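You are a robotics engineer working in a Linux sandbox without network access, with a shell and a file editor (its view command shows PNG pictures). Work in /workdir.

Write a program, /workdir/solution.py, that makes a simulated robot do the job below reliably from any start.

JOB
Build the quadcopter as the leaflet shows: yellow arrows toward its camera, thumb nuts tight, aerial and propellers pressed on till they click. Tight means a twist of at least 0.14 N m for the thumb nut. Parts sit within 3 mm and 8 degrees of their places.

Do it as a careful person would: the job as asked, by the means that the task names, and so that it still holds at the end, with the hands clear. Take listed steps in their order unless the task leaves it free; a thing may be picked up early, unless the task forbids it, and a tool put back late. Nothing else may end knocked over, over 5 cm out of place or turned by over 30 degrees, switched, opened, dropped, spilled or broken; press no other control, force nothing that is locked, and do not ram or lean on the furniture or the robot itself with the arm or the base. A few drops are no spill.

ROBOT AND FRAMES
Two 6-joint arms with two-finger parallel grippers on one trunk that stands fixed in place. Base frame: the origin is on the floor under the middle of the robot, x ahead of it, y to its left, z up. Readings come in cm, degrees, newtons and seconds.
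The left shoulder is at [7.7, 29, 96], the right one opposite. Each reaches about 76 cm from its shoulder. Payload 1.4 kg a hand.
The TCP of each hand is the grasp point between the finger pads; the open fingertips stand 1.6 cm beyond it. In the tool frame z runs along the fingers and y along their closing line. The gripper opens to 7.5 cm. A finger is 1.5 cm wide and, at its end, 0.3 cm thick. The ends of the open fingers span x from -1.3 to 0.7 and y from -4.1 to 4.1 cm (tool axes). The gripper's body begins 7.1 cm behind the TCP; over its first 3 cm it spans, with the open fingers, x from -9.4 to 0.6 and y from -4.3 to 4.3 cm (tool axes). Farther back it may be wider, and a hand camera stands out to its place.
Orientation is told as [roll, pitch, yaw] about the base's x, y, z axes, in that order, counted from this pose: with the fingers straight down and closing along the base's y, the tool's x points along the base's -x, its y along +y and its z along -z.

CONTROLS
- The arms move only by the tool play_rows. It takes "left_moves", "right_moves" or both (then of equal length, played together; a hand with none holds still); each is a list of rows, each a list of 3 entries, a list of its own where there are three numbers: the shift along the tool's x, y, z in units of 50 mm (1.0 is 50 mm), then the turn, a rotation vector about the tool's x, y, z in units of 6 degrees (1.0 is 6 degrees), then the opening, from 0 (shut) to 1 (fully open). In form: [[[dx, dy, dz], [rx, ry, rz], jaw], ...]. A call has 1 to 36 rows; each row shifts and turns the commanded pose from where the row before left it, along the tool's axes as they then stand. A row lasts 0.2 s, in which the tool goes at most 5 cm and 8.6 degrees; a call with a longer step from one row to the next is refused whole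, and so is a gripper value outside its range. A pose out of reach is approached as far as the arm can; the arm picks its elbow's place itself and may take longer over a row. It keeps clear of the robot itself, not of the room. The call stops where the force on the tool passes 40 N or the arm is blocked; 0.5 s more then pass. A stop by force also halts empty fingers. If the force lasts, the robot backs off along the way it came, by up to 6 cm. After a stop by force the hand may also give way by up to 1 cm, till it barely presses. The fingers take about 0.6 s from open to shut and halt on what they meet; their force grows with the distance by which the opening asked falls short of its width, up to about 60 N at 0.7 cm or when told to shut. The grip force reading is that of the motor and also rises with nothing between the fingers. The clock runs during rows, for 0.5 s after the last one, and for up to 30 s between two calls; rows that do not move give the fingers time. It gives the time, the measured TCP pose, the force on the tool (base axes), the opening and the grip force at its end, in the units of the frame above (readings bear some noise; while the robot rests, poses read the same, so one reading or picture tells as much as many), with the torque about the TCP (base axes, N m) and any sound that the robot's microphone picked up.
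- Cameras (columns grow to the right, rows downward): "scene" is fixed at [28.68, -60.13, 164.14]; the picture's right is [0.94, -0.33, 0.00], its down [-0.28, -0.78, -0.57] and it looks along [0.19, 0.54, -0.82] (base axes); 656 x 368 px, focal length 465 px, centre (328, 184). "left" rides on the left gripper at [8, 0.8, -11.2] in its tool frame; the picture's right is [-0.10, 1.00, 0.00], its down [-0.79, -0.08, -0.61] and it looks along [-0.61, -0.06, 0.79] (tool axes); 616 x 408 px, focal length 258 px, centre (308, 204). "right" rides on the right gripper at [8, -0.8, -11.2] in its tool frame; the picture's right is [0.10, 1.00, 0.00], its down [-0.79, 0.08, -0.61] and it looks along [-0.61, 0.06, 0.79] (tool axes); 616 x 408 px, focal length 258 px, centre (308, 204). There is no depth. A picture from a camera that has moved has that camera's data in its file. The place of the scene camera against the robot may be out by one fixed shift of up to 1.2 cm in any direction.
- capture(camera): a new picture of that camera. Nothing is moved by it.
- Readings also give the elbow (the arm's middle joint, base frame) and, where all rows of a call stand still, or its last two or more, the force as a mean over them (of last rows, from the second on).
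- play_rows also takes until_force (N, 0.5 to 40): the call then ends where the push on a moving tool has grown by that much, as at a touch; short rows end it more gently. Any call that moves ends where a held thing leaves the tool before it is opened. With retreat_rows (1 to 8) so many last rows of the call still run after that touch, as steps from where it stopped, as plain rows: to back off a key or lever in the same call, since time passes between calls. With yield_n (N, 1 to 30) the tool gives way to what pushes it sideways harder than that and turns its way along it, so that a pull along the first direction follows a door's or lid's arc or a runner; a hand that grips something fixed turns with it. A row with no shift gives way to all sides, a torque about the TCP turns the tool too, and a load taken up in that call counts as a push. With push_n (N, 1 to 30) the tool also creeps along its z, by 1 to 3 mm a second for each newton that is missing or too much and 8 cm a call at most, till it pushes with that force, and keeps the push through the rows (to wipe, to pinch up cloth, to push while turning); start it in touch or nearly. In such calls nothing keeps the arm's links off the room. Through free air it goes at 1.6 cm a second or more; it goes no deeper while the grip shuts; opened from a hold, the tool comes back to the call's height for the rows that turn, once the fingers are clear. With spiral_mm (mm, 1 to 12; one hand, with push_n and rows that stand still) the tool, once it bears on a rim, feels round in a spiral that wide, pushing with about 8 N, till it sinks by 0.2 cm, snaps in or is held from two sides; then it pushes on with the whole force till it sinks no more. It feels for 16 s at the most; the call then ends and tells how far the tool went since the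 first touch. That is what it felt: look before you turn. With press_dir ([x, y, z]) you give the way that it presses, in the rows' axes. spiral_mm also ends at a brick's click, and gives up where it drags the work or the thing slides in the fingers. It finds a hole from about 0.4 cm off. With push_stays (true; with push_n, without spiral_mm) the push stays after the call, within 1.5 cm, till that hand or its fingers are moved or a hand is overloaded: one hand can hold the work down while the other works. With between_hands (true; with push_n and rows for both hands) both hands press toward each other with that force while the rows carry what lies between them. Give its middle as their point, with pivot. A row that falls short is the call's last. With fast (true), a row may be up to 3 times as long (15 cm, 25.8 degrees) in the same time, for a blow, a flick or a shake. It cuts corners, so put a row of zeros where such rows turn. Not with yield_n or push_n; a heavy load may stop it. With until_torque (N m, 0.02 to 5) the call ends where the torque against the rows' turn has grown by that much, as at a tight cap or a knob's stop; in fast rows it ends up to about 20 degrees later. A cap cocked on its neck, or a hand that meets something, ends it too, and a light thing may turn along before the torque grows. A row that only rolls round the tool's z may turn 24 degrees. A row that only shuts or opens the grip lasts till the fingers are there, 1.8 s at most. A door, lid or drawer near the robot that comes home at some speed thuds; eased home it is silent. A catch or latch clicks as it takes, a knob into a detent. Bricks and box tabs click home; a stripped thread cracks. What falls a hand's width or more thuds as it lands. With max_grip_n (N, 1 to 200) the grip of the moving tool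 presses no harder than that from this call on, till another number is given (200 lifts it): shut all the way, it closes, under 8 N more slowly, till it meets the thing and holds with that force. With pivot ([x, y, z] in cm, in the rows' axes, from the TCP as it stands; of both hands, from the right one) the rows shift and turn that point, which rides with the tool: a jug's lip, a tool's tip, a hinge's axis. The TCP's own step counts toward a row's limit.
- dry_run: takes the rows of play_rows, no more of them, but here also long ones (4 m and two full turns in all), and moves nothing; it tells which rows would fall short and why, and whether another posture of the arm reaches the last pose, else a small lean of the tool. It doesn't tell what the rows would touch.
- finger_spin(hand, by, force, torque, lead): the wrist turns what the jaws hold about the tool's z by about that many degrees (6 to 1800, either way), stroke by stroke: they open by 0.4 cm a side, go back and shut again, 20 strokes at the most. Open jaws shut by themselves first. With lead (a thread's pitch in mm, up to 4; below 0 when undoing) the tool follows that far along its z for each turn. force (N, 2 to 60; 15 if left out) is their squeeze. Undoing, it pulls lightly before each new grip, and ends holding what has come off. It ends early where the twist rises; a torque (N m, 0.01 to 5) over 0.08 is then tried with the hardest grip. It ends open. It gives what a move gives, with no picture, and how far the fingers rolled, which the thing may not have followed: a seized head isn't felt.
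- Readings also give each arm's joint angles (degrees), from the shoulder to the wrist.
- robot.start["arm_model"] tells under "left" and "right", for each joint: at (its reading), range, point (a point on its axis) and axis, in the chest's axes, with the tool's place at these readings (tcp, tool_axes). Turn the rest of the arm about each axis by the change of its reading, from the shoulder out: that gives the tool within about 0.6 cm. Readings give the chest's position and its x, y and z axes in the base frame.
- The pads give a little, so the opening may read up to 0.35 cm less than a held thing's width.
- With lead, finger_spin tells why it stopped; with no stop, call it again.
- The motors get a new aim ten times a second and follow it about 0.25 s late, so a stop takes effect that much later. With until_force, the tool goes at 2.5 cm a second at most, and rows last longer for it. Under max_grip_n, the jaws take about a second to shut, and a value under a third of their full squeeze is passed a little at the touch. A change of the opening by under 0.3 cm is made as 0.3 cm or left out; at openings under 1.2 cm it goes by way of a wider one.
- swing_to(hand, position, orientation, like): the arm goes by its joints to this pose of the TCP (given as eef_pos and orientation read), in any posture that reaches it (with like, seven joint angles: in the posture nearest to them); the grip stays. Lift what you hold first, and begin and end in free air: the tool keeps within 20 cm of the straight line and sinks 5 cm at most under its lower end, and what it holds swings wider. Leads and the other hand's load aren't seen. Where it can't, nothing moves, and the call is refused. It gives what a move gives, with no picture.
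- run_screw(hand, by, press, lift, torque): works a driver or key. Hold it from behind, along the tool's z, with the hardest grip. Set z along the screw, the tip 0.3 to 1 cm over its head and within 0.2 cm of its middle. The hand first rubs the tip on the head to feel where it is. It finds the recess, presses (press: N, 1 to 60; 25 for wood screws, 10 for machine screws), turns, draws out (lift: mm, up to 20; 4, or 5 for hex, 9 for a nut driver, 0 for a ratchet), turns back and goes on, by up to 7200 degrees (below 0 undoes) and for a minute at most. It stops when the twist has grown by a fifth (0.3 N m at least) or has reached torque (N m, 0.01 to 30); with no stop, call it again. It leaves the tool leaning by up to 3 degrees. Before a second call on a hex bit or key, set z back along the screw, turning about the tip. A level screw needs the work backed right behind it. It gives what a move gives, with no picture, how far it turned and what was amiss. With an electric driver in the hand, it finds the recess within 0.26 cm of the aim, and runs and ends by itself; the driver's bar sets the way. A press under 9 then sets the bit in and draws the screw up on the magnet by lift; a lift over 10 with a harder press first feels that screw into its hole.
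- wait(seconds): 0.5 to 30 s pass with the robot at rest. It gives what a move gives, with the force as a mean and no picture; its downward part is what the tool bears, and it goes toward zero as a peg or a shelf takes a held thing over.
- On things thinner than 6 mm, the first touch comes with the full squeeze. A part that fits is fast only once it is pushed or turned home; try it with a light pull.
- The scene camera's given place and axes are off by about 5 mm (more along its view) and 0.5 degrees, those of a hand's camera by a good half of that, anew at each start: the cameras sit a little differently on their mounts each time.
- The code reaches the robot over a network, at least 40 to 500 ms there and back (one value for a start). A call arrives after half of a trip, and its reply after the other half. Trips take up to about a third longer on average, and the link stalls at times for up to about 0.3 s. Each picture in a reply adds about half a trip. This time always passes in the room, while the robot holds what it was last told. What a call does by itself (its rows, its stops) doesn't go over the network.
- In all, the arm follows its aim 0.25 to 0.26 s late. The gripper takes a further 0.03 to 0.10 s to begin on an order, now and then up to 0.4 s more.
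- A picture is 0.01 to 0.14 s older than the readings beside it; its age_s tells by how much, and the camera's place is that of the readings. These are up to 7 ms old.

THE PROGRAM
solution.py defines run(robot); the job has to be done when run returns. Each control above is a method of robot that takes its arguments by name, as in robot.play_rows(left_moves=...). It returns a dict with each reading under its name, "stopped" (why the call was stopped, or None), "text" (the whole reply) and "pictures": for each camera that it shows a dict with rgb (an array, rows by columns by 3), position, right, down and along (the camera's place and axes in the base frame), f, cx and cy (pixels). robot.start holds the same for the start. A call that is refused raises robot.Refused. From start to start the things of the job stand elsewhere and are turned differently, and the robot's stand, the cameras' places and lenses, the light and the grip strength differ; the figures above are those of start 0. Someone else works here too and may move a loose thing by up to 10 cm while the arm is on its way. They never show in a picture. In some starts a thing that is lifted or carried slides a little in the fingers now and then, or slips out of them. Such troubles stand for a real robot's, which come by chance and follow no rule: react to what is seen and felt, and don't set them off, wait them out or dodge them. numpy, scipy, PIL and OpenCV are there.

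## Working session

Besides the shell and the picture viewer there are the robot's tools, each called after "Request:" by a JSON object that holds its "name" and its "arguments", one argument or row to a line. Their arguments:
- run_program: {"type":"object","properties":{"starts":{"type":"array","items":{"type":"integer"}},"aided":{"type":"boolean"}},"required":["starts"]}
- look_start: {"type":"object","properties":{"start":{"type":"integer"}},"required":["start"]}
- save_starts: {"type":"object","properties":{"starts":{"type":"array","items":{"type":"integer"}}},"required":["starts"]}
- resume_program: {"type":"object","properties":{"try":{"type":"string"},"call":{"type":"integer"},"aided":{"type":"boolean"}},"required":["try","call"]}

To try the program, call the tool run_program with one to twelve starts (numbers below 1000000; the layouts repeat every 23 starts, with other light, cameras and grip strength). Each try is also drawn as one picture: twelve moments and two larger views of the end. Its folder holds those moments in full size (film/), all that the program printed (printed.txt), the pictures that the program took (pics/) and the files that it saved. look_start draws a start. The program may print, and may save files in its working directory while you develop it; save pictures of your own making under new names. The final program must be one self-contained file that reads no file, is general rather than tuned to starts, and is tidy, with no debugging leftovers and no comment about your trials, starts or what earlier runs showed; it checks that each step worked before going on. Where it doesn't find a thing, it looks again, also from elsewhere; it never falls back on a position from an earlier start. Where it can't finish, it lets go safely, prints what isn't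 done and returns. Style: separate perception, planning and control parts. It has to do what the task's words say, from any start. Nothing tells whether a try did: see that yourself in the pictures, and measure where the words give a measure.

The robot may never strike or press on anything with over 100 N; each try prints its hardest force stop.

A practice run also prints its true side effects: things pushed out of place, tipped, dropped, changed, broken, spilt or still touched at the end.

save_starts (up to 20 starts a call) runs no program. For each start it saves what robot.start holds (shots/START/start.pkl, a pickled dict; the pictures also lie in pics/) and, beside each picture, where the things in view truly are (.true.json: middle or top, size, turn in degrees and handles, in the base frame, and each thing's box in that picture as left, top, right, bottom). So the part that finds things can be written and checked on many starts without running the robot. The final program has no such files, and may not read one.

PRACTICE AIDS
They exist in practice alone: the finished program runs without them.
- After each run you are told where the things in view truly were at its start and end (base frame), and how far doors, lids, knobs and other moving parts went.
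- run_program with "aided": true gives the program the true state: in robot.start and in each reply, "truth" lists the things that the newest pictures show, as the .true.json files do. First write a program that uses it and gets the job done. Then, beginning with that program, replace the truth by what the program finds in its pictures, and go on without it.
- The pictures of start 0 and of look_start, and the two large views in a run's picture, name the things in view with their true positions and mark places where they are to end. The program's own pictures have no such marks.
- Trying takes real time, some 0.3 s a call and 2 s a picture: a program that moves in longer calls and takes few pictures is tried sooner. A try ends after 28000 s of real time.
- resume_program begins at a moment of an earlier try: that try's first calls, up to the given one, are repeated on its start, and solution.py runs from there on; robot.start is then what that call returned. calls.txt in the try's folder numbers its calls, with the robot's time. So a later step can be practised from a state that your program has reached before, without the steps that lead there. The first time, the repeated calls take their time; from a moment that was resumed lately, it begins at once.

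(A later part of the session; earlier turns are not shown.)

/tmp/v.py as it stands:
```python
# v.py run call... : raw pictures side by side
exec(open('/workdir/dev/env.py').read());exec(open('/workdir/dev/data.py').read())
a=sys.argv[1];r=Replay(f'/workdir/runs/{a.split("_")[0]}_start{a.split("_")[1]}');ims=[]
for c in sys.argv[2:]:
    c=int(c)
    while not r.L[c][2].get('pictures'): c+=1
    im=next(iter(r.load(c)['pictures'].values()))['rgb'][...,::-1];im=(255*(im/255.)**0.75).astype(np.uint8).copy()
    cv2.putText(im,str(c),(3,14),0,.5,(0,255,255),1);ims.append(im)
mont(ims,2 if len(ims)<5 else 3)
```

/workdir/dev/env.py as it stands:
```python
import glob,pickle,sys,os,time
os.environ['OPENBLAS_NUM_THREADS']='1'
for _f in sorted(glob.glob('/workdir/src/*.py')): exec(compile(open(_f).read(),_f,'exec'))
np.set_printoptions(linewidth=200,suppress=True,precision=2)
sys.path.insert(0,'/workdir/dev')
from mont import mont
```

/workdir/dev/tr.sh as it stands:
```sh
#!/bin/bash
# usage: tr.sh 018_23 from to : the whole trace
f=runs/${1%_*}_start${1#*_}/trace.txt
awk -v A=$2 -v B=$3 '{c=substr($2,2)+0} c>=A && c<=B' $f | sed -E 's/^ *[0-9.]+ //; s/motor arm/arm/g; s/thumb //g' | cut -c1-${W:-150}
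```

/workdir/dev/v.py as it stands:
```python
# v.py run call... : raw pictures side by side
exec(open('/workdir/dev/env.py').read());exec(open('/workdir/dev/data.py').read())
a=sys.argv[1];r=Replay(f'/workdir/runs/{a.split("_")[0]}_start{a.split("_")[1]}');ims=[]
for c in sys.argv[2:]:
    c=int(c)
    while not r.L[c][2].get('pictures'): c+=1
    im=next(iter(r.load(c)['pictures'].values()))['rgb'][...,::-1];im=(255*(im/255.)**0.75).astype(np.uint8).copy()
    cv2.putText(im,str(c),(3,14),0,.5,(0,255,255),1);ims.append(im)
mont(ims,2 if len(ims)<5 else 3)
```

```bash
cd /workdir && W=118 dev/tr.sh 018_23 197 228 | grep -vE "travel" | sed -E 's/ fix .*//' | head -30; python3 dev/show.py 018_23 217:0,0,0,9 226:0,0,0,9 293:0,0,0,9
```

```text
#197 taken True w 2.65/2.72 [ 0.9 -0. -1. -0.4 0.9 0.5]
#199 glide [ 3.5 -0.7 -11. 0.1 -0.4 0.2] miss [-0.1 0.4 -0.7 0.2 0.2 -0.1] F [-1.5 1. -0.7] 
#201 measure [0.29] [ 0.3 0.1 -0.5 0.2 -0.2 -0.2]
#202 glide [ 1.3 0.3 -7.5 0.3 0.1 0.5] miss [ 0.7 -0.6 0.9 -0.1 -0.4 -0.1] F [-1.7 2.4 -0.7] 
#204 measure [0.28] [ 0. -0. 0. 0.1 -0.1 -0. ]
#205 glide [-1.2 0.4 -2.1 0.3 0.4 0. ] miss [-0.9 -0.3 -1.1 -0.1 0. -0.2] F [ 0.9 -0.6 -0.3] 
#206 glide [ 0.9 0.3 1.1 0.1 -0. 0.2] miss [ 0.5 0.8 -0.3 0.2 0. 0.4] F [-1.6 0.7 -1.7] 
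#207 press 5 3 part [-3.8 -0.6 -2.3 0. 0.8 -0.4] F [0.2 0.2 1.4] 
#208 press 3 0 part [0.6 1.7 0.3 0.2 0.1 0.2] F [ 3.9 -5. 0.2] 
#209 glide [-0.8 -1.4 0.9 -0.2 -0.1 -0.2] miss [-0.7 -0. -1.4 0.2 0.1 -0. ] F [ 1.5 0.2 -0.9] 
#211 measure [0.3] [ 0.1 0.1 -0.1 0. -0.2 -0.2]
#212 glide [-0.1 -1.6 0.3 -0.2 0.1 -0.3] miss [-0.5 1.1 -1. 0. 0.3 -0.1] F [-1.9 3.1 0. ] 
#213 glide [ 0.5 -1.1 1. -0. -0.3 0.1] miss [ 1. -0.6 1.5 -0.2 -0.2 0. ] F [ 5.1 -4.2 0.3] 
#214 press 5 3 part [-1.7 -0.7 -4.1 -0.1 0.4 -0.2] F [-2.3 3.4 0.7] 
#214 engaged True
#215 press 13 2 part [-1.1 -0.6 -0.9 0. 0. 0.1] F [-4.3 4.9 1.3] 
#217 measure [0.25] [-0.3 0. -0.2 0.1 -1. -0.1]
#217 lowered True [ 0.1 -0.2 1.1 -0.1 -0.9 0.2]
#220 glide [ 0. 0. 30. -0. -0. -0.] miss [ 2.8 -1.1 5.1 -0.6 -0.6 0.1] F [ 4.3 -2.9 -0.7] 
#222 measure [0.25] [ 0.4 -0. -1.6 0. 1.2 0.3]
#222 IN PLACE front left orange arm [ 0.4 -0.2 -0.5 -0.1 0.3 0.5] 0.25
#222 FITTED front left orange arm False
#228 measure [0.27 0.3 0.32 0.38] [-0.8 0.2 0.6 -0.1 -0. 0.1] [-0.2 0.2 0.4 0.6 0.2 -0.2] [-0.3 0.1 0.3 0.1 0.2 -0.3] 
#228 IN PLACE front left orange arm [-0.3 -0. 0.1 -0.2 0.3 0.6] 0.27
#228 IN PLACE front right orange arm [-0.1 -0.2 0.1 1. 0.6 -0.3] 0.30
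#228 IN PLACE rear right blue arm [-0.2 -0.1 -0. 0.1 -0.4 -0.7] 0.32
#228 IN PLACE rear left blue arm [ 0.4 -0.1 0.1 -0.1 -0.9 -0. ] 0.38
#228 INSPECTED 0 True
#228 MOVE power board left (66.4,6.5,77.2) L40 b-23 -> (51.1,34.5,77.1) L40 b90 spot cost 12.6Traceback (most recent call last):
  File "/workdir/dev/show.py", line 14, in <module>
    d=r.load(c)['pictures'];im=cv2.resize(next(iter(d.values()))['rgb'][...,::-1],(500,331))
                                          ~~~~^^^^^^^^^^^^^^^^^^
StopIteration
```

```bash
cd /workdir && W=112 dev/tr.sh 018_23 229 252 | sed -E 's/ fix .*//' | head -30; python3 dev/show.py 018_23 230 241 292:0,0,0,11 2>&1 | tail -1
```

```text
#229 travel left True [-1.4 -1.4 2.8 -0.2 -0.2 -0.3] other (43.9,-40.0,95.6) L15 b-0
#230 refit power board 0.27 [ 4.7 -0.5 -0.1 0.9 -0.2 -0.1]
#231 glide [ 6. 0.4 -16.9 1.1 -0. 0.3] miss [ 0.2 0.1 0.7 0. -0.2 0. ] F [11.5 -4.9 -1.7] 
#233 glide [ 0. 0. 30. 0. -0. 0.] miss [-0. 0.9 4.3 -0.1 -0.2 0.1] F [-2.2 0.5 -1.3] 
#234 refit power board 0.34 [ 3.7 -2.7 -1. -1.9 -2. 0. ]
#234 taken False w 5.98/3.22 
#234 MOVE power board left (66.7,6.3,77.5) L45 b-13 -> (50.1,33.3,77.3) L45 b-84 spot cost 11.9
#235 travel left True [ 3.8 -0.3 6.3 -0.5 -1. -0.4] other (43.9,-40.0,95.6) L15 b-0
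#236 refit power board 0.18 [ 0.2 -0.7 1.9 0.1 -0.4 -0.3]
#237 glide [ -3.8 -0.3 -18.4 0.5 0.6 0.1] miss [-3.1 0.5 -6.1 0.4 0.7 0.3] F [1. 0.6 0.1] 
#239 glide [ 0. 0. 30. -0. -0. -0.] miss [ 0. 0.4 1. -0.1 0. 0. ] F [ 6.8 -2.3 -1.2] 
#240 refit power board 0.31 [-5.3 1.5 -2.1 -0.4 0.4 0.2]
#240 taken False w 4.88/3.22 
#240 MOVE power board left (66.5,6.4,77.3) L40 b-22 -> (49.2,32.5,77.1) L40 b-81 spot cost 12.5
#241 travel left True [-2.5 -1.5 1.3 -0.1 -0.1 -0. ] other (44.0,-40.1,95.7) L15 b-0
#242 refit power board 0.26 [ 2.5 0.2 -1.1 0.4 0. -0. ]
#243 glide [ 4.9 1.5 -16.3 0.4 0.1 0. ] miss [-0.2 -0.3 -0.1 0.2 0.1 -0. ] F [-12.4 4.6 1.9] 
#245 glide [ 9.6 -3.5 -15.6 -0.2 -0.2 -0.2] miss [-1.8 1. -0.8 0. 0. 0.2] F [-9.1 2.9 0.9] 
#246 glide [ 1.8 -1. -0.2 -0. -0. -0.2] miss [ 0.2 -0.4 -0. -0.2 -0.2 -0.2] F [-10.5 3.6 1.1] 
#248 glide [ 0. 0. 30. 0. -0. 0.] miss [-5. 2.3 -3.8 0.5 1.4 0. ] F [-9.2 3.4 1.1] 
#249 taken True w 3.29/3.22 [ 0.1 -0.3 1.2 0.5 2.4 1.2]
#250 travel left True [-1.5 1. 1.6 0.5 -0.1 -0.1] other (44.0,-40.1,95.7) L15 b-0
#251 IN HAND [-11.8 0.4 9.6 -0.3 -2.5 -2.1] 0.27
#251 ADAPTED [-13.5 0.3 7.7 0.1 -3.9 -1.1] spot (42.6,30.3,77.0) L39 b17
#252 travel left True [-1.2 0.5 1.6 -0.1 0.1 -0.1] other (44.0,-40.1,95.7) L15 b-0
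StopIteration
```

```bash
cd /workdir && python3 dev/v.py 018_23 227 254 287 292
```

```text
(no output)
```

```bash
cd /workdir && cat src/60_plan.py
```

```text
# =================================================================================== planning: room

def tool_pose(position, bearing, lean, spin=0.0):
    """The fingers lean from straight down toward a bearing, and are then spun about their own axis."""
    return moved(turn(Z, bearing) @ turn(Y, -np.asarray(lean)) @ pose(FINGERS_DOWN) @ turn(Z, spin), position)


def thinned(points, spacing):
    return points[np.unique(np.round(points / spacing), axis=0, return_index=True)[1]]


CAMERA = box((-1.5, 1.5), (-2.2, 2.2), (-2.6, 0.2), "dark").placed(shift(8, 0, -11.2) @ turn(Y, rad(-37.7)))
HAND = Shape([*PALM.solids, CAMERA, box((-2, 8.5), (-0.8, 0.8), (-13.3, -11.7), "dark"),
              rod(3.6, (-20, -13), "dark", at=(-4.4, 0), sides=8)], spacing=0.5)


def hand_clouds():
    """Points on the fingertips, the fingers and the rest of the hand, each with the side that it opens to."""
    finger = FINGERS[0]
    end, root = (np.array([(x, y, z) for x in (least, 0.6) for y in (inner, outer)]) for z, least, inner, outer in FINGER_SECTIONS[:2])
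    faces = np.linspace((end[:2] + end[2:]) / 2, (root[:2] + root[2:]) / 2, 4)[1:]
    tip = np.vstack([rows.reshape(-1, 3) for rows in (np.linspace(end, root, 10), np.linspace(end[:2], end[2:], 5)[1:-1], faces)])
    shank = thinned(finger.cloud[finger.cloud[:, 2] < -1.2], 1.2)
    rest = np.vstack([CAMERA.corners, thinned(HAND.cloud, 2.2)])
    pairs = [np.vstack([np.c_[points * [1, side, 1], np.full(len(points), side / 2)] for side in (1, -1)]) for points in (tip, shank)]
    return *pairs, np.c_[rest, np.zeros(len(rest))]


FINGERTIPS, SHANKS, HAND_BULK = hand_clouds()
# What stands round the mat, in its axes: the table, the leaflet behind the mat, and room for other things.
SURROUNDINGS = Shape([box((-21.5, 40), (-60, 60), (-1, TABLE_TOP - MAT_TOP), "white"), box((29, 40), (-60, 60), (0, 30), "white"),
                      Solid([(x, y, z) for x, z in ((21.5, 0), (40, 0), (29, 28), (40, 28)) for y in (-20, 20)], "white"),
                      *(box((-21, 40), (56 * side, 60 * side), (0, 10), "white") for side in (1, -1))], spacing=20)


class Relief:
    """The heights of bodies on a grid, once for each of three margins round them."""
    CELL, MARGINS, LOW, SIZE = 0.1, (1, 4, 10), np.array([15, -80]), (950, 1600)

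    def __init__(self, bodies):
        self.heights = np.zeros((len(self.MARGINS), *self.SIZE), np.float32)
        for body in bodies:
            (i, j), patch = self._patch(body.shape, body.pose.tobytes())
            field = self.heights[:, i:i + patch.shape[1], j:j + patch.shape[2]]
            np.maximum(field, patch[:, :field.shape[1], :field.shape[2]], out=field)

    @classmethod
    @functools.lru_cache(200)
    def _patch(cls, shape, packed_pose):
        """The first cell and the heights of the piece of the grid that one body covers."""
        at = moved(np.frombuffer(packed_pose).reshape(4, 4), np.r_[-cls.LOW, 0])
        cells = apply(at, shape.corners)[:, :2] / cls.CELL
        first = np.maximum(cells.min(0) - max(cls.MARGINS) - 1, 0).astype(int)
        heights = np.zeros(np.maximum(cells.max(0) + max(cls.MARGINS) + 2 - first, 1).astype(int), np.float32)
        normals = shape.normals @ at[:3, :3].T
        planes = np.split(np.c_[normals, shape.levels + normals @ at[:3, 3]], shape.starts[1:])
        for solid, own in zip(shape.solids, planes):
            corners, own = apply(at, solid.corners), own[own[:, 2] > 0.15]
            outline = cv2.convexHull(np.round(8 * (corners[:, :2] / cls.CELL - first - 0.5))[:, ::-1].astype(np.int32))
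            i, j = np.nonzero(cv2.fillConvexPoly(np.zeros(heights.shape, np.uint8), outline, 1, shift=3))
            tops = (own[:, 3] - (np.c_[i, j] + first + 0.5) * cls.CELL @ own[:, :2].T) / own[:, 2]
            heights[i, j] = np.maximum(heights[i, j], tops.min(1, initial=corners[:, 2].max()))
        discs = [cv2.getStructuringElement(cv2.MORPH_ELLIPSE, (2 * margin + 1,) * 2) for margin in cls.MARGINS]
        return first, np.array([cv2.dilate(heights, disc) for disc in discs])

    def gaps(self, poses, points, margins, widths=0.0):
        """For each margin and pose, the least height of the points over the relief.

        A fourth column of the points tells what share of the width they move along y.
        """
        points = np.c_[points[:, :3], np.ones(len(points)), points[:, 3:].sum(1)].T.astype(np.float32)
        rows = np.concatenate([poses[:, :3], poses[:, :3, 1:2] * np.reshape(widths, (-1, 1, 1))], 2).astype(np.float32)
        rows[:, :2, 3] -= self.LOW
        rows[:, :2] /= self.CELL
        gaps = np.zeros((len(margins), len(poses)))
        for first in range(0, len(poses), 1000):
            x, y, z = np.swapaxes(rows[first:first + 1000], 0, 1) @ points
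            cells = x.astype(np.int32) * self.SIZE[1] + y.astype(np.int32)
            gaps[:, first:first + 1000] = [(z - self.heights[k].take(cells, mode="clip")).min(1) for k in margins]
        return gaps

    def hand_cost(self, tools, widths, openings):
        """How tight it is for a hand to come straight down to these poses and shut; infinite where it would touch."""
        costs, rows = np.zeros(len(tools)), np.arange(len(tools))
        checks = [(FINGERTIPS, openings, (0, 1, 2), 0.12, 0.4), (HAND_BULK, openings, (2,), 0.4, 2),
                  (SHANKS, openings, (1, 2), 0.2, 0.6), (FINGERTIPS, widths, (0,), 0.12, 0.13)]
        for cloud, apart, margins, least, ample in checks:
            gaps = self.gaps(tools[rows], cloud, margins, apart[rows])
            costs[rows] += np.where(gaps[0] < least, np.inf, 0.5 * np.clip((ample - gaps) / (ample - least), 0, 1).sum(0))
            rows = rows[np.isfinite(costs[rows])]
        return costs

    def part_cost(self, kind, poses):
        """Infinite where a part that comes straight down to these poses would be too near to something."""
        return np.where(self.gaps(poses, kind.shape.cloud, [1])[0] > -0.1, 0, np.inf)


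def reach_cost(chain, tools, rise=3.0):
    """How near to the arm's limits it is to be at these poses, and so far over them."""
    room = chain.room(tools)
    rows = room > 0.2
    room[rows] = np.minimum(room[rows], chain.room(moved(tools[rows], rise * Z)) + 0.2)
    return np.where(room > 0.2, 0.3 * np.maximum(3.5 - room, 0) + np.maximum(1.5 - room, 0) ** 2, np.inf)


def push_cost(chain, kind, poses, tools):
    """How hard it is for the arm to press a part home with its tool at these poses."""
    joints = chain.joints_for(tools)
    lead = kind.push * chain.lead(joints, (inverse(tools) @ poses)[:, :3, 3], kind in PROPELLERS)
    beyond = np.maximum(chain.limits[:, 0] - joints - 1.3 * lead, joints + 1.3 * lead - chain.limits[:, 1])
    return (np.abs(lead).max(1) / rad(8)) ** 2 + np.maximum(beyond, 0).sum(1) / rad(2)


# ================================================================================== planning: grips

# A way to hold a part: the tool's pose and the point between the pads in the part's axes, the width
# there, the cost, and what it adds to the cost to fit the part with this grip.
Grip = collections.namedtuple("Grip", "pose site width cost fitting")
LEANS = [-45, -40, -30, -20, -10, 0, 10, 20, 30, 35, 40, 45, 50, 55, 60]


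def handle(site, bearings, width, depths, leans=LEANS, cost=0.0, fitting=0.0, axes=np.eye(4)):
    """Grips on a site of a part, from bearings and with leans in degrees, and with the fingertips so far past it."""
    return [Grip(moved(axes @ tool_pose((0, 0, 0), rad(bearing), rad(lean)), site) @ shift(0.38 * max(depth, 0), 0, depth - 1.55),
                 site, width, cost + 1.2 * (max(depths) - depth), fitting + 0.3 * ((lean - 15) / 25) ** 2)
            for bearing in bearings for lean in leans for depth in depths]


def end_handle(site, width, depths, cost, pitch=0.0):
    """Grips that shut along a part's z, or so far off it, while it lies on its side."""
    return [grip for side in (1, -1) for grip in handle(site, (0, 180), width, depths, LEANS, cost, np.inf, turn(X, pitch + side * np.pi / 2))]


def handles_of(kind):
    along, across, all_round, over = (0, 180), (90, 270), range(0, 360, 30), range(-140, 141, 5)
    if kind in (ORANGE_ARM, BLUE_ARM):
        return [*(grip for x, fitting in ((2.4, 0), (3.6, 0.4), (6.0, 2.5)) for grip in handle((x, 0, 0.45), along, 1.56, (0.45, 0.7, 1.0), fitting=fitting)),
                *handle((-1, 0, 0.6), along, 1.62, (0.1, 0.4), cost=2, fitting=np.inf),
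                *handle((MOTOR_OUT, 0, 1.75), all_round, 2.72, [0.2], LEANS[3:], 0.7, 6),
                *handle((MOTOR_OUT, 0, 1.9), across, 2.72, (0.4, 0.9), over[::2], 1, np.inf),
                *handle((MOTOR_OUT, 0, -0.9), across, 1.55, [0.4], range(-180, 180, 10), 1, np.inf)]
    if kind is POWER_BOARD:
        return [grip for bearing, width in zip(range(0, 360, 90), (3.22, 3.36) * 2) for back, cost in ((0, 0), (1.1, 0.7))
                for grip in handle(apply(turn(Z, rad(bearing)), (-back, 0, 1.1)), [bearing], width, (-0.1, 0.15, 0.5), cost=cost)]
    if kind is DECK:
        return [*(grip for x in (0, -1.5, 1.5) for grip in handle((x, 0, 1.2), along, 3.0, (0, 0.25, 0.55), cost=0.5 * abs(x))),
                *handle((0, 0, 1.2), across, 5.0, (0, 0.25, 0.55), cost=0.3),
                *handle((-SOCKET_BACK, 0, 2.5), all_round, 1.52, (-0.1, 0.35), LEANS[5:], 0.8, 1.5)]
    if kind is SPACER:
        return handle((0, 0, 1.55), [0], 1.27, (0.2, 0.5, 0.8), over)
    if kind is NUT:
        return handle((0, 0, 0.85), [0], 2.1, (0, 0.2, 0.45), over)
    if kind is AERIAL:
        pin_in_sight, pin_hidden = [lean for lean in over if lean >= 15], [lean for lean in over if lean < 15]
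        return [*(grip for leans, fitting in ((pin_in_sight, 0), (pin_hidden, np.inf))
                  for grip in handle((0, 0, 5.85), [0], 3.8, (0.5, 1.0, 1.4), leans, 0, fitting)),
                *handle((0, 0, 1.45), [0], 1.24, (-0.1, 0.3), over, 1, np.inf),
                *handle((0, 0, 3.2), [0], 0.6, [0.4], over, 1.2, np.inf), *end_handle((0, 1.2, 6.03), 1.49, (0.1, 0.5), 1.2)]
    return [*handle((0, 0, 0.85), along, 1.57, (0.1, 0.3, 0.55)),
            *(grip for z, cost in ((1.35, 0.5), (1.55, 0.7), (1.75, 1.1))
              for grip in handle((0, 0, z), across, 1.57, (0, 0.4), [*range(-100, 30, 10), *range(30, 101, 5)], cost, 2.5)),
            *end_handle((0, 0, 1), 2.0, (-0.1, 0.3), 1),
            *(grip for side in (1, -1) for grip in end_handle((2.6 * side, 0, 0.54), 0.2, (-0.1, 0.3), 2.5, side * BLADE_PITCH[kind.name]))]


# Rows of grips that can be used: the gripped part's pose, the grip's number, and the hand's pose, width and opening.
Options = collections.namedtuple("Options", "poses grips tools widths openings costs")


class Grips:
    """The ways of holding one kind of part. Its twins are the turns that leave it as it is."""
    PLAY, LEAST_PLAY = 0.45, 0.25
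    PLAY_COSTS = {LEAST_PLAY: 2.0, 0.5: 0.6, 0.85: 0.0, 1.4: 0.0}

    def __init__(self, kind):
        self.kind = kind
        self.poses, self.sites, self.widths, self.costs, self.fitting = map(np.array, zip(*handles_of(kind)))
        spins = turn(Z, rad(np.arange(0, 360, 15.0)))
        self.twins = (kind.symmetries[:, None] @ spins).reshape(-1, 4, 4) if kind.is_round else kind.symmetries

    def at(self, poses, costs=0.0, play=PLAY):
        """The grips from above on the part at each of these poses."""
        tools = poses[:, None] @ self.poses
        turns, grips = np.nonzero((tools[..., 2, 2] < -0.4) & (np.abs(tools[..., 2, 1]) < 0.6))
        costs = np.broadcast_to(costs, len(poses))[turns] + self.costs[grips]
        return Options(poses[turns], grips, tools[turns, grips], self.widths[grips], self.widths[grips] + 2 * play, costs)

    def loosely(self, at):
        """The grips on a part that lies so, with those that turn it a little as the fingers shut on it."""
        exact, rows = self.at(at @ self.twins), []
        sites, closing = apply(exact.poses, self.sites[exact.grips, None])[:, 0], exact.tools[:, :3, 1]
        slopes = np.arcsin(closing[:, 2])
        for levelling, twist, play in itertools.product((0, 1), rad([0, 12, -12, 24, -24, 33, -33]), self.PLAY_COSTS):
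            needed = (np.abs(slopes) > 0.04 * levelling - 1e-6) & (np.abs(slopes) < 0.5 + (1 - levelling)) & (play < 1 + 3 * abs(twist))
            step = turn(Z, twist, sites) @ turn(unit(np.cross(closing, Z)), -levelling * slopes, sites)
            costs = exact.costs + 4 * (abs(twist) + levelling * np.abs(slopes)) + self.PLAY_COSTS[play]
            option = Options(step @ exact.poses, exact.grips, step @ exact.tools, exact.widths, exact.widths + 2 * play, costs)
            rows.append([column[needed & (option.openings < FULL_OPENING)] for column in option])
        return Options(*map(np.concatenate, zip(*rows)))

    def lapsing(self, at):
        """The grips that leave a part so, with those from which it still has to tip back to its rest."""
        tilts = rad([0, 10, -10, 20, -20] if self.kind in PROPELLERS and at[2, 2] > 0.9 else [0])
        poses = at @ self.twins[:, None] @ shift(z=0.85 * np.abs(np.sin(tilts))) @ turn(X, tilts)
        return self.at(poses.reshape(-1, 4, 4), np.tile(3 * np.abs(tilts), len(self.twins)))

    def usable(self, found, at, relief, spun=False):
        """Those options in which the open hand gets past the relief, and past the part itself as it lies, or is spun to lie."""
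        costs = found.costs + 3 * np.abs(found.tools[:, 2, 1])
        own, tools = Relief([Body(self.kind.shape, at)]), at @ self.poses[found.grips] if spun else found.tools
        near, farther = own.gaps(tools, FINGERTIPS, (0, 1), found.openings)
        costs = np.where((near > 0.1) & (np.abs(found.tools[:, 2, 1]) < 0.45), costs + 0.6 * (farther < 0.1) + 2 * np.maximum(0.3 - near, 0), np.inf)
        rows = np.flatnonzero(np.isfinite(costs))
        costs[rows] += relief.hand_cost(found.tools[rows], found.widths[rows], found.openings[rows])
        rows = np.flatnonzero(np.isfinite(costs))
        costs[rows[own.gaps(tools[rows], SHANKS, [0], found.openings[rows])[0] < 0.1]] = np.inf
        return Options(*(column[np.isfinite(costs)] for column in found._replace(costs=costs)))


grips_of = functools.cache(Grips)


# ================================================================================== planning: moves

# Where a part is taken up: its pose as the shut fingers have it, and how far they must open before.
Taking = collections.namedtuple("Taking", "part pose opening")
# Where a part is let go: at its slot, or at a spot where it will come to this rest.
Leaving = collections.namedtuple("Leaving", "pose slot rest")
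# One pick and place. The grip is the tool's pose in the part's axes.
Move = collections.namedtuple("Move", "side grip width taking leaving cost")
STROKE_STEP = rad(7.5)


class Table:
    """For each hand and grip, the cheapest way to take up or to leave a part."""

    def __init__(self, kind):
        self.costs = np.full((len(SIDES), len(grips_of(kind).poses)), np.inf)
< truncated lines 241-385 >
...acks[kind][found.grips]
            costs += part.failures * RANDOM.uniform(0, 2, len(costs))
            for hand, chain in enumerate(self.scene.chains):
                table.offer(hand, found.grips, costs + reach_cost(chain, found.tools),
                            lambda row: Taking(part, found.poses[row], found.openings[row]))
        return table

    def _fittings(self, slots, ghosts):
        kind = slots[0].kind
        table, grips, fixed, loose = Table(kind), grips_of(kind), self.fixed_relief(ghosts), self.loose_relief()
        spins = rad(np.arange(0, 360, 15.0) if kind.is_round or kind in PROPELLERS else np.zeros(1))
        for slot in slots:
            found = grips.usable(grips.at(slot.goal @ turn(Z, spins), play=Grips.LEAST_PLAY), slot.goal, fixed, spun=True)
            crowding = loose.hand_cost(found.tools, found.widths, found.openings)
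            costs = found.costs + np.minimum(crowding, self.CLEARING_COST) + grips.fitting[found.grips]
            for tool in slot.tried:
                change = offset(tool, found.tools) / np.r_[[1.5] * 3, rad([25] * 3)]
                costs += 1.5 * np.exp(-np.sum(change ** 2, -1))
            for hand, chain in enumerate(self.scene.chains):
                effort = reach_cost(chain, found.tools, slot.entry + 1.2) + push_cost(chain, kind, found.poses, found.tools)
                table.offer(hand, found.grips, costs + effort, lambda row: Leaving(found.poses[row], slot, None))
        return table

    def _add_spots(self, parts, goals, spots, ghosts, keep_clear=()):
        """Offers to the table of spots those from which further moves lead these parts to the goals."""
        scene, kind, layers = self.scene, parts[0].kind, []
        relief = self.fixed_relief([*ghosts, *scene.loose])
        crowded = Relief([*scene.holders, *scene.built, *scene.loose, *ghosts, *keep_clear])
        for rest in kind.rests[:kind.rests_on_mat]:
            steps = self._free_places(kind, rest, crowded)[:80 if kind.is_round else 300]
            if len(steps):
                taking = self._spot_table(kind, True, rest, steps, relief)
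                alike = kind not in PROPELLERS or rest[2, 2] < 0.9
                layers.append((rest, steps, taking[0], *(taking if alike else self._spot_table(kind, False, rest, steps, relief))))
        for rest, steps, taking, leaving, poses in layers * 4:
            onward = (taking + np.minimum(goals.costs, spots.costs)).min((1, 2)) + self.MOVE_COST + 1.5 * (rest[2, 2] < 0.9)
            carried = cdist(steps[:, :2, 3], [part.middle[:2] for part in parts]).min(1)
            totals = leaving + (onward + 0.025 * carried)[:, None, None]
            for hand, (best, costs) in enumerate(zip(totals.argmin(0), totals.min(0))):
                spots.offer(hand, np.arange(len(best)), costs, lambda row: Leaving(poses(best[row], hand, row), None, steps[best[row]] @ rest))

    def _free_places(self, kind, rest, relief):
        """Random shifts and turns that bring a part from its rest to where it lies free on the mat."""
        places = apply(self.scene.mat.pose, RANDOM.uniform([-16, -40, 0], [12, 40, 0], (3000, 3)))
        steps = shift(*places.T[:2]) @ turn(Z, RANDOM.uniform(-np.pi, np.pi, len(places)))
        corners = apply(steps @ rest, kind.shape.corners[::4])
        steps = steps[beyond_mat(self.scene.mat, corners.reshape(-1, 3)).reshape(len(steps), -1).max(1) < -1]
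        return steps[relief.gaps(moved(steps @ rest, -MAT_TOP / 2 * Z), thinned(kind.shape.cloud, 0.8), [2])[0] > 0]

    def _spot_table(self, kind, taking, rest, steps, relief):
        """The cost for each spot, hand and grip, and a function that gives the pose of the part gripped so."""
        grips, middle = grips_of(kind), shift(*self.scene.mat.pose[:2, 3])
        at = middle @ rest
        found = grips.usable(grips.at(at @ grips.twins) if taking else grips.lapsing(at), at, Relief([self.scene.mat]))
        steps = steps @ inverse(middle)
        tools = steps[:, None] @ found.tools
        reach = np.array([reach_cost(chain, tools.reshape(-1, 4, 4)).reshape(tools.shape[:2]) for chain in self.scene.chains])
        spots, rows = np.nonzero(np.isfinite(reach).any(0))
        room = relief.hand_cost(tools[spots, rows], found.widths[rows], found.openings[rows]) + found.costs[rows]
        table = np.full((len(steps), len(SIDES), len(grips.poses)), np.inf)
        chosen = np.zeros(table.shape, int)
        for hand, costs in enumerate(room + reach[:, spots, rows]):
            order = np.argsort(-costs)
            cells = spots[order], hand, found.grips[rows[order]]
            table[cells], chosen[cells] = costs[order], rows[order]
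        return table, lambda spot, hand, grip: steps[spot] @ found.poses[chosen[spot, hand, grip]]

    def stroke(self, nut, seat):
        """The hand that can make the longest clockwise sweep round a nut at its seat, and its poses on the way."""
        leans, bearings = rad(LEANS), np.arange(0, -2 * np.pi, -STROKE_STEP)
        tips = np.c_[0.35 * np.sin(leans), 0 * leans, 0.35 + 0.55 * np.abs(np.sin(leans))]
        tools = shift(*seat[:3, 3]) @ turn(Z, bearings) @ (tool_pose(tips, 0, leans) @ shift(z=-1.55))[:, None]
        flat, sweeps = tools.reshape(-1, 4, 4), []
        widths = np.full(len(flat), 2 * NUT.shape.high[0])
        room = self.fixed_relief(self.scene.loose, nut).hand_cost(flat, widths, widths + 2 * Grips.LEAST_PLAY) + 1 + flat[:, 2, 2]
        for side, chain in zip(SIDES, self.scene.chains):
            costs = (room + reach_cost(chain, flat, 2)).reshape(tools.shape[:2])
            totals = np.zeros(costs.shape)
            for length in range(1, len(bearings) // 3):
                totals += np.roll(costs, 1 - length, 1)
                grip, first = np.unravel_index(totals.argmin(), totals.shape)
                merit = np.log(length) - 0.25 * totals[grip, first] / length
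                sweeps.append((merit, side, np.roll(tools[grip], -first, 0)[:length]))
        return max(sweeps, key=lambda sweep: sweep[0])[1:]

    @staticmethod
    def _best(kind, takings, leavings):
        totals, grips = takings.costs + leavings.costs, grips_of(kind)
        best = hand, grip = np.unravel_index(totals.argmin(), totals.shape)
        if np.isfinite(totals[best]):
            return Move(SIDES[hand], grips.poses[grip], grips.widths[grip], takings.ways[best], leavings.ways[best], totals[best])
        return None


# ================================================================================= planning: routes

# Balls round the hand and the wrist: x, y, z and radius in the tool's axes.
HAND_BALLS = np.array([(0, 0, 0, 1.9), (-1, 2.5, -1, 2.7), (-1, -2.5, -1, 2.7), (-3, 0, -4.5, 5.2), (-4.4, 0, -8, 6),
                       (-4.4, 0, -13, 4), (-4.4, 0, -17, 5), (8.6, 0, -12, 2.7), (3.5, 0, -12.5, 2.2)])
FOREARM_RADIUS, ARMS_APART = 4.5, 4.0
# Left hand's stations for the survey: x, y, z, and bearing, lean and spin in degrees.
SURVEY = [(60, 40, 92, -30, 30, 45), (54, 48, 88, -30, 15, 45), (48, 48, 88, 0, 0, 90), (36, 48, 88, -30, 30, 0),
          (42, 32, 88, 30, 15, -45), (60, 32, 92, 30, 30, 0), (54, 24, 92, 0, 15, 0), (42, 24, 88, 0, -10, 0),
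          (36, 0, 92, 0, 15, 0), (48, 0, 92, -30, 15, 90), (54, 8, 92, -30, 15, 90), (60, 24, 92, -30, 15, 90)]


def survey_stations(relief, scatter):
    """Pairs of poses; the right hand goes round the mirrored stations half a round later, which keeps the hands apart."""
    left = np.array(SURVEY, float)
    stations = np.vstack([left, np.roll(left * [1, -1, 1, -1, 1, -1], len(left) // 2, axis=0)])
    stations += scatter * RANDOM.uniform([-3, -3, 0, -8, -5, -15], [0, 3, 0, 8, 5, 15], stations.shape)
    tools = tool_pose(stations[:, :3], *rad(stations[:, 3:].T))
    tools[:, 2, 3] += np.clip(3 - relief.gaps(tools, np.vstack([FINGERTIPS, HAND_BULK]), [2], FULL_OPENING)[0], 0, 6)
    return zip(*np.split(tools, 2))


def approach(tool, height):
    """The pose so high over this one from which the fingers come in aslant, the more so the more they lean."""
    return moved(tool, height * Z - 1.4 * tool[:3, 2] * [1, 1, 0])


def lead_in(part, grasp):
    """From how far beside a grasp the fingers slide in: those that shut along a propeller's blades come from its dome."""
    return 0.6 * part.pose[:3, 2] * [1, 1, 0] * (part.kind in PROPELLERS and abs(grasp[0, 1]) > 0.8)


def home_pose(chain):
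    return tool_pose((44, 40 * chain.sign, 96), 0, rad(15))


def aside_pose(chain):
    return tool_pose((30, 48 * chain.sign, 100), 0, rad(15))


def paced(route, speed=1.0):
    """Thins a dense route out to one pose a row, easing in and out."""
    shifts = norm(np.diff(route[:, :3, 3], axis=0), axis=1) / 4.0
    turns = norm(rotvec(inverse(route[:-1]) @ route[1:]), axis=1) / rad(8)
    effort = np.r_[0, np.cumsum(np.maximum(shifts, turns))] / speed
    count = math.ceil(effort[-1] + 1.9)
    rates = np.minimum(np.minimum(np.arange(1, count + 1) * 0.35, (np.arange(count, 0, -1) - 0.6) * 0.35), 1)
    return route[np.minimum(np.searchsorted(effort, np.cumsum(rates) / rates.sum() * effort[-1]), len(route) - 1)]


def route_between(chain, start, goal, relief, load):
    """Rows of poses from start to goal: straight up, over the relief by even turns of the joints, straight down.

    The load holds the points of what is carried, in the tool's axes.
    """
    points = np.vstack([FINGERTIPS, SHANKS, HAND_BULK, np.c_[load, np.zeros(len(load))]])
    for level in np.arange(min(start[2, 3], goal[2, 3]), MAT_TOP + 30, 1.5):
        ends = np.array([moved(at, max(level - at[2, 3], 0) * Z) for at in (start, goal)])
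        swing = chain.true_tool(np.linspace(*chain.joints_for(chain.reachable(ends)), 120))
        away = np.minimum(*(norm(swing[:, :3, 3] - at[:3, 3], axis=1) + 5 * angle_between(swing[:, :3, 0], at[:3, 0]) for at in ends))
        gaps = np.minimum(*(relief.gaps(swing, points, [2], width)[0] for width in (0, FULL_OPENING)))
        if np.all(gaps > np.minimum(1 + 0.5 * away, 3)):
            break
    rise, descent = chain.reachable(blend(start, ends[0], 40)), chain.reachable(blend(ends[1], goal, 40))
    return paced(np.concatenate([[start], rise, swing[1:-1], descent]))


def arm_balls(chain, tools):
    """Balls round the forearm and the hand for each of these poses."""
    points = apply(chain.placement(), chain.forward(chain.joints_for(tools))[1])
    forearm = points[:, 2:3] + np.linspace(0, 1, 5)[:, None] * (points[:, 3:4] - points[:, 2:3])
    return np.concatenate([apply(tools, HAND_BALLS[:, :3]), forearm], 1), np.r_[HAND_BALLS[:, 3], [FOREARM_RADIUS] * 5]


def arm_gaps(chain, tools, other_chain, other_tools):
    """The gap between the two arms for each pair of their poses."""
    (a, radii), (b, other_radii) = arm_balls(chain, tools), arm_balls(other_chain, other_tools)
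    distances = cdist(a.reshape(-1, 3), b.reshape(-1, 3)).reshape(*a.shape[:2], *b.shape[:2])
    return (distances - radii[:, None, None] - other_radii).min((1, 3))


def staggered(chains, routes):
    """The two routes with one of them delayed as little as keeps the arms apart, or None if nothing does."""
    gaps = arm_gaps(chains[0], routes[0], chains[1], routes[1])
    clear = ndimage.minimum_filter(gaps, 3, mode="nearest") >= min(ARMS_APART, gaps[0, 0] - 0.7, gaps[-1, -1] - 0.7)
    lengths = np.array(gaps.shape)
    delays = [np.array([max(-k, 0), max(k, 0)]) for k in range(-lengths[1] - 1, lengths[0] + 2)]
    for delay in sorted(delays, key=lambda delay: ((lengths + delay).max(), delay.sum())):
        rows = np.clip(np.arange((lengths + delay).max())[:, None] - delay, 0, lengths - 1)
        if clear[rows[:, 0], rows[:, 1]].all():
            return [route[own] for route, own in zip(routes, rows.T)]
    return None


def viewpoints(chain, point, distances, slopes, relief):
    """Random free poses from which a hand's camera sees a point within these distances and slopes, and its lines of sight."""
    count = 5000
    bearings = heading(point - chain.foot) + RANDOM.uniform(-1.3, 1.3, count)
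    lenses = tool_pose((0, 0, 0), bearings, RANDOM.uniform(-0.2, 0.9, count), RANDOM.uniform(-1.5, 1.5, count)) @ chain.mount
    sights = (lenses[:, :3, :3] @ unit(RANDOM.uniform([-0.75, -0.5, 1], [0.75, -0.22, 1], (count, 3)))[..., None])[..., 0]
    lenses[:, :3, 3] = point - RANDOM.uniform(*distances, (count, 1)) * sights
    tools = lenses @ inverse(chain.mount)
    rows = np.flatnonzero((chain.room(tools) > 2) & (-sights[:, 2] > slopes[0]) & (-sights[:, 2] < slopes[1]))
    rows = rows[relief.gaps(tools[rows], np.vstack([FINGERTIPS, HAND_BULK]), [2], FULL_OPENING)[0] > 3]
    return tools[rows], point - lenses[rows, :3, 3]


def watch_pose(chain, present, point, other_chain, other_tools, other_width, relief, built, margin):
    """A pose from which an idle hand's camera sees a point well, and from the side of the other hand's view."""
    tools, sights = viewpoints(chain, point, (15, 30), (0.2, 0.8), relief)
    rows = arm_gaps(chain, tools, other_chain, other_tools).min(1) > ARMS_APART + margin
    if not rows.any():
        return None
    tools, sights = tools[rows], sights[rows]
    sideways = unit(np.cross(point - (other_tools[0] @ other_chain.mount)[:3, 3], Z))
    merits = np.abs(unit(sights) @ sideways) + 0.3 * unit(sights)[:, 2] - norm(sights, axis=1) / 25 - norm(tools[:, :3, 3] - present[:3, 3], axis=1) / 150
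    marks = np.array([(0.7 * a, 0.7 * b, z) for a, b in CORNERS for z in (0, 1)] + [(0, 0, 0.2)] * 4)
    eyes, towards = np.repeat(point - sights, len(marks), 0), (sights[:, None] + marks).reshape(-1, 3)
    hidden = np.zeros(len(eyes), bool)
    fingers = [Body(shape, other_tools[0] @ shift(y=side * other_width / 2)) for shape, side in zip(FINGERS, (1, -1))]
    for body in [Body(HAND, other_tools[0]), *fingers, *built]:
        hidden |= body.shape.cast(apply(inverse(body.pose), eyes), unit(towards) @ body.pose[:3, :3])[0] < norm(towards, axis=1) - 0.9
    return tools[np.argmax(merits - 2 * hidden.reshape(len(tools), -1).mean(1))]


def round_of(chains, point, count, relief):
    """So many pairs of poses from which the hands see a point from sides as different as can be."""
    choices, seen, pairs = [viewpoints(chain, point, (22, 34), (0.45, 1), relief) for chain in chains], [], []
    for _ in range(count):
        pair = [aside_pose(chain) for chain in chains]
        for own in np.argsort([norm(chain.foot - point) for chain in chains]):
            tools, sights = choices[own]
            rows = np.flatnonzero(arm_gaps(chains[own], tools, chains[1 - own], pair[1 - own][None])[:, 0] > ARMS_APART + 5)
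            if len(rows):
                novelty = cdist(unit(sights[rows]), seen).min(1) if seen else 0
                best = rows[np.argmax(novelty - norm(sights[rows], axis=1) / 40)]
                pair[own] = tools[best]
                seen.append(unit(sights[best]))
        pairs.append(pair)
    return pairs
```

View /tmp/m.png

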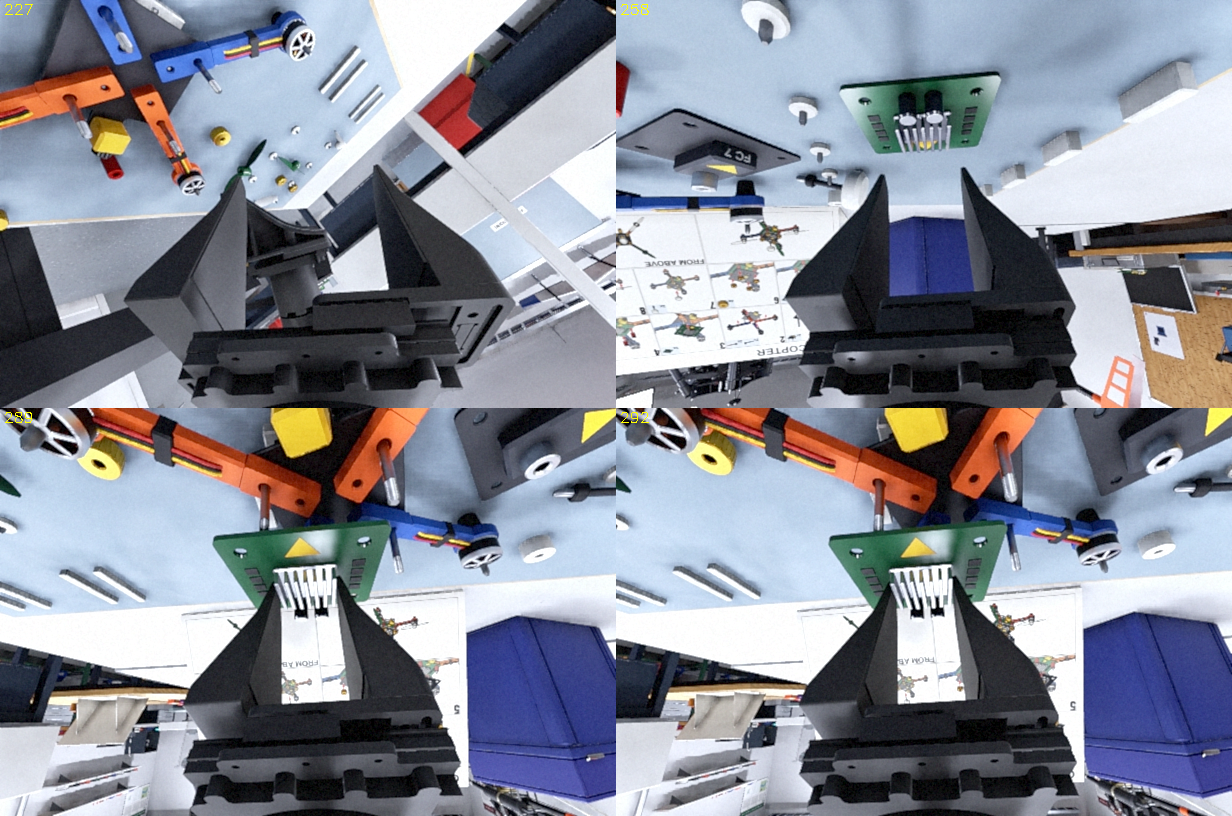

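```bash
cd /workdir && sed -n 238,388p src/60_plan.py
```

```text
    def __init__(self, kind):
        self.costs = np.full((len(SIDES), len(grips_of(kind).poses)), np.inf)
        self.ways = np.empty(self.costs.shape, object)

    def offer(self, hand, grips, costs, way):
        """Takes in rows of grips and costs; way gives what is to be kept for a row."""
        order = np.argsort(costs)
        for row in order[np.unique(grips[order], return_index=True)[1]]:
            if costs[row] < self.costs[hand, grips[row]]:
                self.costs[hand, grips[row]], self.ways[hand, grips[row]] = costs[row], way(row)


class Planner:
    """Finds the next move on a part's way to its slot, by free spots on the mat if need be.

    Ghosts are bodies that aren't there yet, but that a move should allow for.
    """
    MOVE_COST, CLEARING_COST = 3.0, 8.0

    def __init__(self, scene):
        self.scene, self.within_reach = scene, set()
        self.setbacks = {kind: np.zeros(len(grips_of(kind).poses)) for kind in LOOSE_KINDS}

    def blame(self, kind, grip):
        """Makes a grip that has missed or lost a part, and those like it, dearer from now on."""
        change = offset(grip, grips_of(kind).poses) / np.r_[[0.8] * 3, rad([20] * 3)]
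        self.setbacks[kind] += np.exp(-np.sum(change ** 2, -1))

    def fixed_relief(self, ghosts=(), without=None):
        scene = self.scene
        built = [body for body in scene.built if body is not without]
        return Relief([scene.mat, Body(SURROUNDINGS, scene.mat.pose), *scene.holders, *built, *ghosts])

    def loose_relief(self, *left_out):
        return Relief([body for body in self.scene.loose if body not in left_out])

    def next_move(self, steps):
        """The next move for these open slots of each step, or None if there is no way."""
        for part in self.scene.loose:
            if part not in self.within_reach:
                self.within_reach.add(part)
                move = self._shut_in(part, steps) and self._parking(part, steps, [])
                if move:
                    self.within_reach.remove(part)
                    return move
        farthest = max(slot.goal[0, 3] for slot in steps[0])
        for slots in ([slot for slot in steps[0] if slot.goal[0, 3] > farthest - 3], steps[0]):
            for kind in dict.fromkeys(slot.kind for slot in slots):
                parts = [part for part in self.scene.loose if part.kind is kind]
                takings = self._takings(parts, kind, self.fixed_relief())
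                leavings = self._fittings([slot for slot in slots if slot.kind is kind], [])
                if np.isinf(takings.costs.min() + leavings.costs.min()):
                    continue
                if (takings.costs + leavings.costs).min() > takings.costs.min() + leavings.costs.min() + self.MOVE_COST:
                    self._add_spots(parts, leavings, leavings, [])
                move = self._cleared(self._best(kind, takings, leavings) or self._fetching(kind, takings), steps, [])
                if move:
                    return move
        return None

    def adapted(self, chain, held, width, leaving):
        """The way of leaving a part that has slid in the fingers: at its slot if that can still be done, else at a spot."""
        kind, slot = held.kind, leaving.slot
        if slot:
            spins = rad(np.arange(-180, 180, 7.5) if kind.is_round or kind in PROPELLERS else np.zeros(1))
            poses, widths = leaving.pose @ turn(Z, spins), np.full(len(spins), width)
            tools = poses @ inverse(held.pose)
            costs = self.fixed_relief(self.scene.loose).hand_cost(moved(tools, 0.15 * Z), widths, widths + 2 * Grips.LEAST_PLAY)
            costs += reach_cost(chain, tools, slot.entry + 0.5) + push_cost(chain, kind, poses, tools) + 2 * np.abs(spins)
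            if costs.min() < 8:
                return Leaving(poses[costs.argmin()], slot, None)
        return self.any_spot(chain, kind, inverse(held.pose), width, leaving.pose)

    def any_spot(self, chain, kind, grip, width, at):
        """A free and handy spot for a part that is now held so and at this pose; it is set as level as the hand allows."""
        twins = kind.rests[0] @ grips_of(kind).twins
        up = twins[np.argmax(twins[:, 2, :3] @ at[2, :3]), 2, :3]
        relief = self.fixed_relief(self.scene.loose)
        crowded, found = Relief([*self.scene.holders, *self.scene.built, *self.scene.loose]), []
        for share in (1, 0.75, 0.5, 0.25, 0):
            lying = laid(kind.shape, tipped(at, -up, share))
            if (lying @ grip)[2, 2] > -0.3:
                continue
            steps = self._free_places(kind, lying, crowded)[:800]
            fall = max(MAT_TOP + 0.3 - apply(lying @ grip, FINGERTIPS[:, :3] + FINGERTIPS[:, 3:] * Y * (width + 1))[:, 2].min(), 0)
            poses, widths = moved(steps @ lying, fall * Z), np.full(len(steps), width)
            costs = relief.hand_cost(poses @ grip, widths, widths + 2 * Grips.PLAY) + reach_cost(chain, poses @ grip)
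            costs += 0.15 * np.abs(steps[:, 0, 3] - 45) + 0.03 * norm(poses[:, :3, 3] - at[:3, 3], axis=1)
            costs += 5 * min(angle_between(up, lying[2, :3]), 1) + 4 * fall
            rest = settled(kind.shape, lying, kind.weight_at)
            found += [(costs[row], Leaving(poses[row], None, steps[row] @ rest)) for row in np.argsort(costs)[:1] if np.isfinite(costs[row])]
        return min(found, key=lambda item: item[0])[1] if found else None

    def _fetching(self, kind, takings):
        """A move that brings a part to a handier spot, by whichever grip can take it up."""
        grips = grips_of(kind)
        for hand, grip in np.transpose(np.unravel_index(np.argsort(takings.costs, None)[:6], takings.costs.shape)):
            taking = takings.ways[hand, grip]
            leaving = taking and self.any_spot(self.scene.chains[hand], kind, grips.poses[grip], grips.widths[grip], taking.pose)
            if leaving:
                return Move(SIDES[hand], grips.poses[grip], grips.widths[grip], taking, leaving, takings.costs[hand, grip])
        return None

    def _ghosts(self, kind, steps):
        """The parts that will have been fitted when it is the turn of this kind."""
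        before = itertools.takewhile(lambda slots: all(slot.kind is not kind for slot in slots), steps)
        return [Body(slot.kind.shape, slot.goal) for slots in before for slot in slots]

    def _shut_in(self, part, steps):
        """Whether a part will be hard to get at once those before it are fitted."""
        ghosts = self._ghosts(part.kind, steps)
        now, then = (self._takings([part], part.kind, self.fixed_relief(more), Relief([])).costs.min() for more in ([], ghosts))
        return then > now + self.MOVE_COST

    def _parking(self, part, steps, waiting):
        """A move that puts a part where it is out of the way of the drone and of the waiting moves."""
        kind, ghosts = part.kind, self._ghosts(part.kind, steps)
        slots = [slot for slots in steps for slot in slots if slot.kind is kind]
        keep_clear = [Body(slot.kind.shape, slot.goal) for slot in steps[0]]
        for move in waiting:
            for at in (move.taking.pose, move.leaving.pose):
                keep_clear += [Body(shape, at @ move.grip) for shape in (HAND, *FINGERS)] + [Body(move.taking.part.shape, at)]
        spots = Table(kind)
        self._add_spots([part], self._fittings(slots, ghosts), spots, ghosts, keep_clear)
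        return self._cleared(self._best(kind, self._takings([part], kind, self.fixed_relief()), spots), steps, waiting)

    def _cleared(self, move, steps, waiting):
        """The move itself, or the one that takes away a loose part that is in its way."""
        if move is None:
            return None
        part = move.taking.part
        poses = np.array([move.taking.pose, move.leaving.pose])
        widths, openings = np.full(2, move.width), np.array([move.taking.opening, move.width + 2 * Grips.LEAST_PLAY])
        for other in self.scene.loose:
            if other is not part and norm(poses[:, :3, 3] - other.middle, axis=1).min() < 28:
                relief = Relief([other])
                if np.isinf(relief.hand_cost(poses @ move.grip, widths, openings).sum() + relief.part_cost(part.kind, poses[1:])[0]):
                    waits = len(waiting) > 2 or any(other is earlier.taking.part for earlier in waiting)
                    return None if waits else self._parking(other, steps, waiting + [move])
        return move

    def _takings(self, parts, kind, fixed, loose=None):
        table, grips = Table(kind), grips_of(kind)
        for part in parts:
            found = grips.usable(grips.loosely(part.pose), part.pose, fixed)
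            crowding = (loose or self.loose_relief(part)).hand_cost(found.tools, found.widths, found.openings)
            costs = found.costs + np.minimum(crowding, self.CLEARING_COST) + self.setbacks[kind][found.grips]
            costs += part.failures * RANDOM.uniform(0, 2, len(costs))
            for hand, chain in enumerate(self.scene.chains):
                table.offer(hand, found.grips, costs + reach_cost(chain, found.tools),
```

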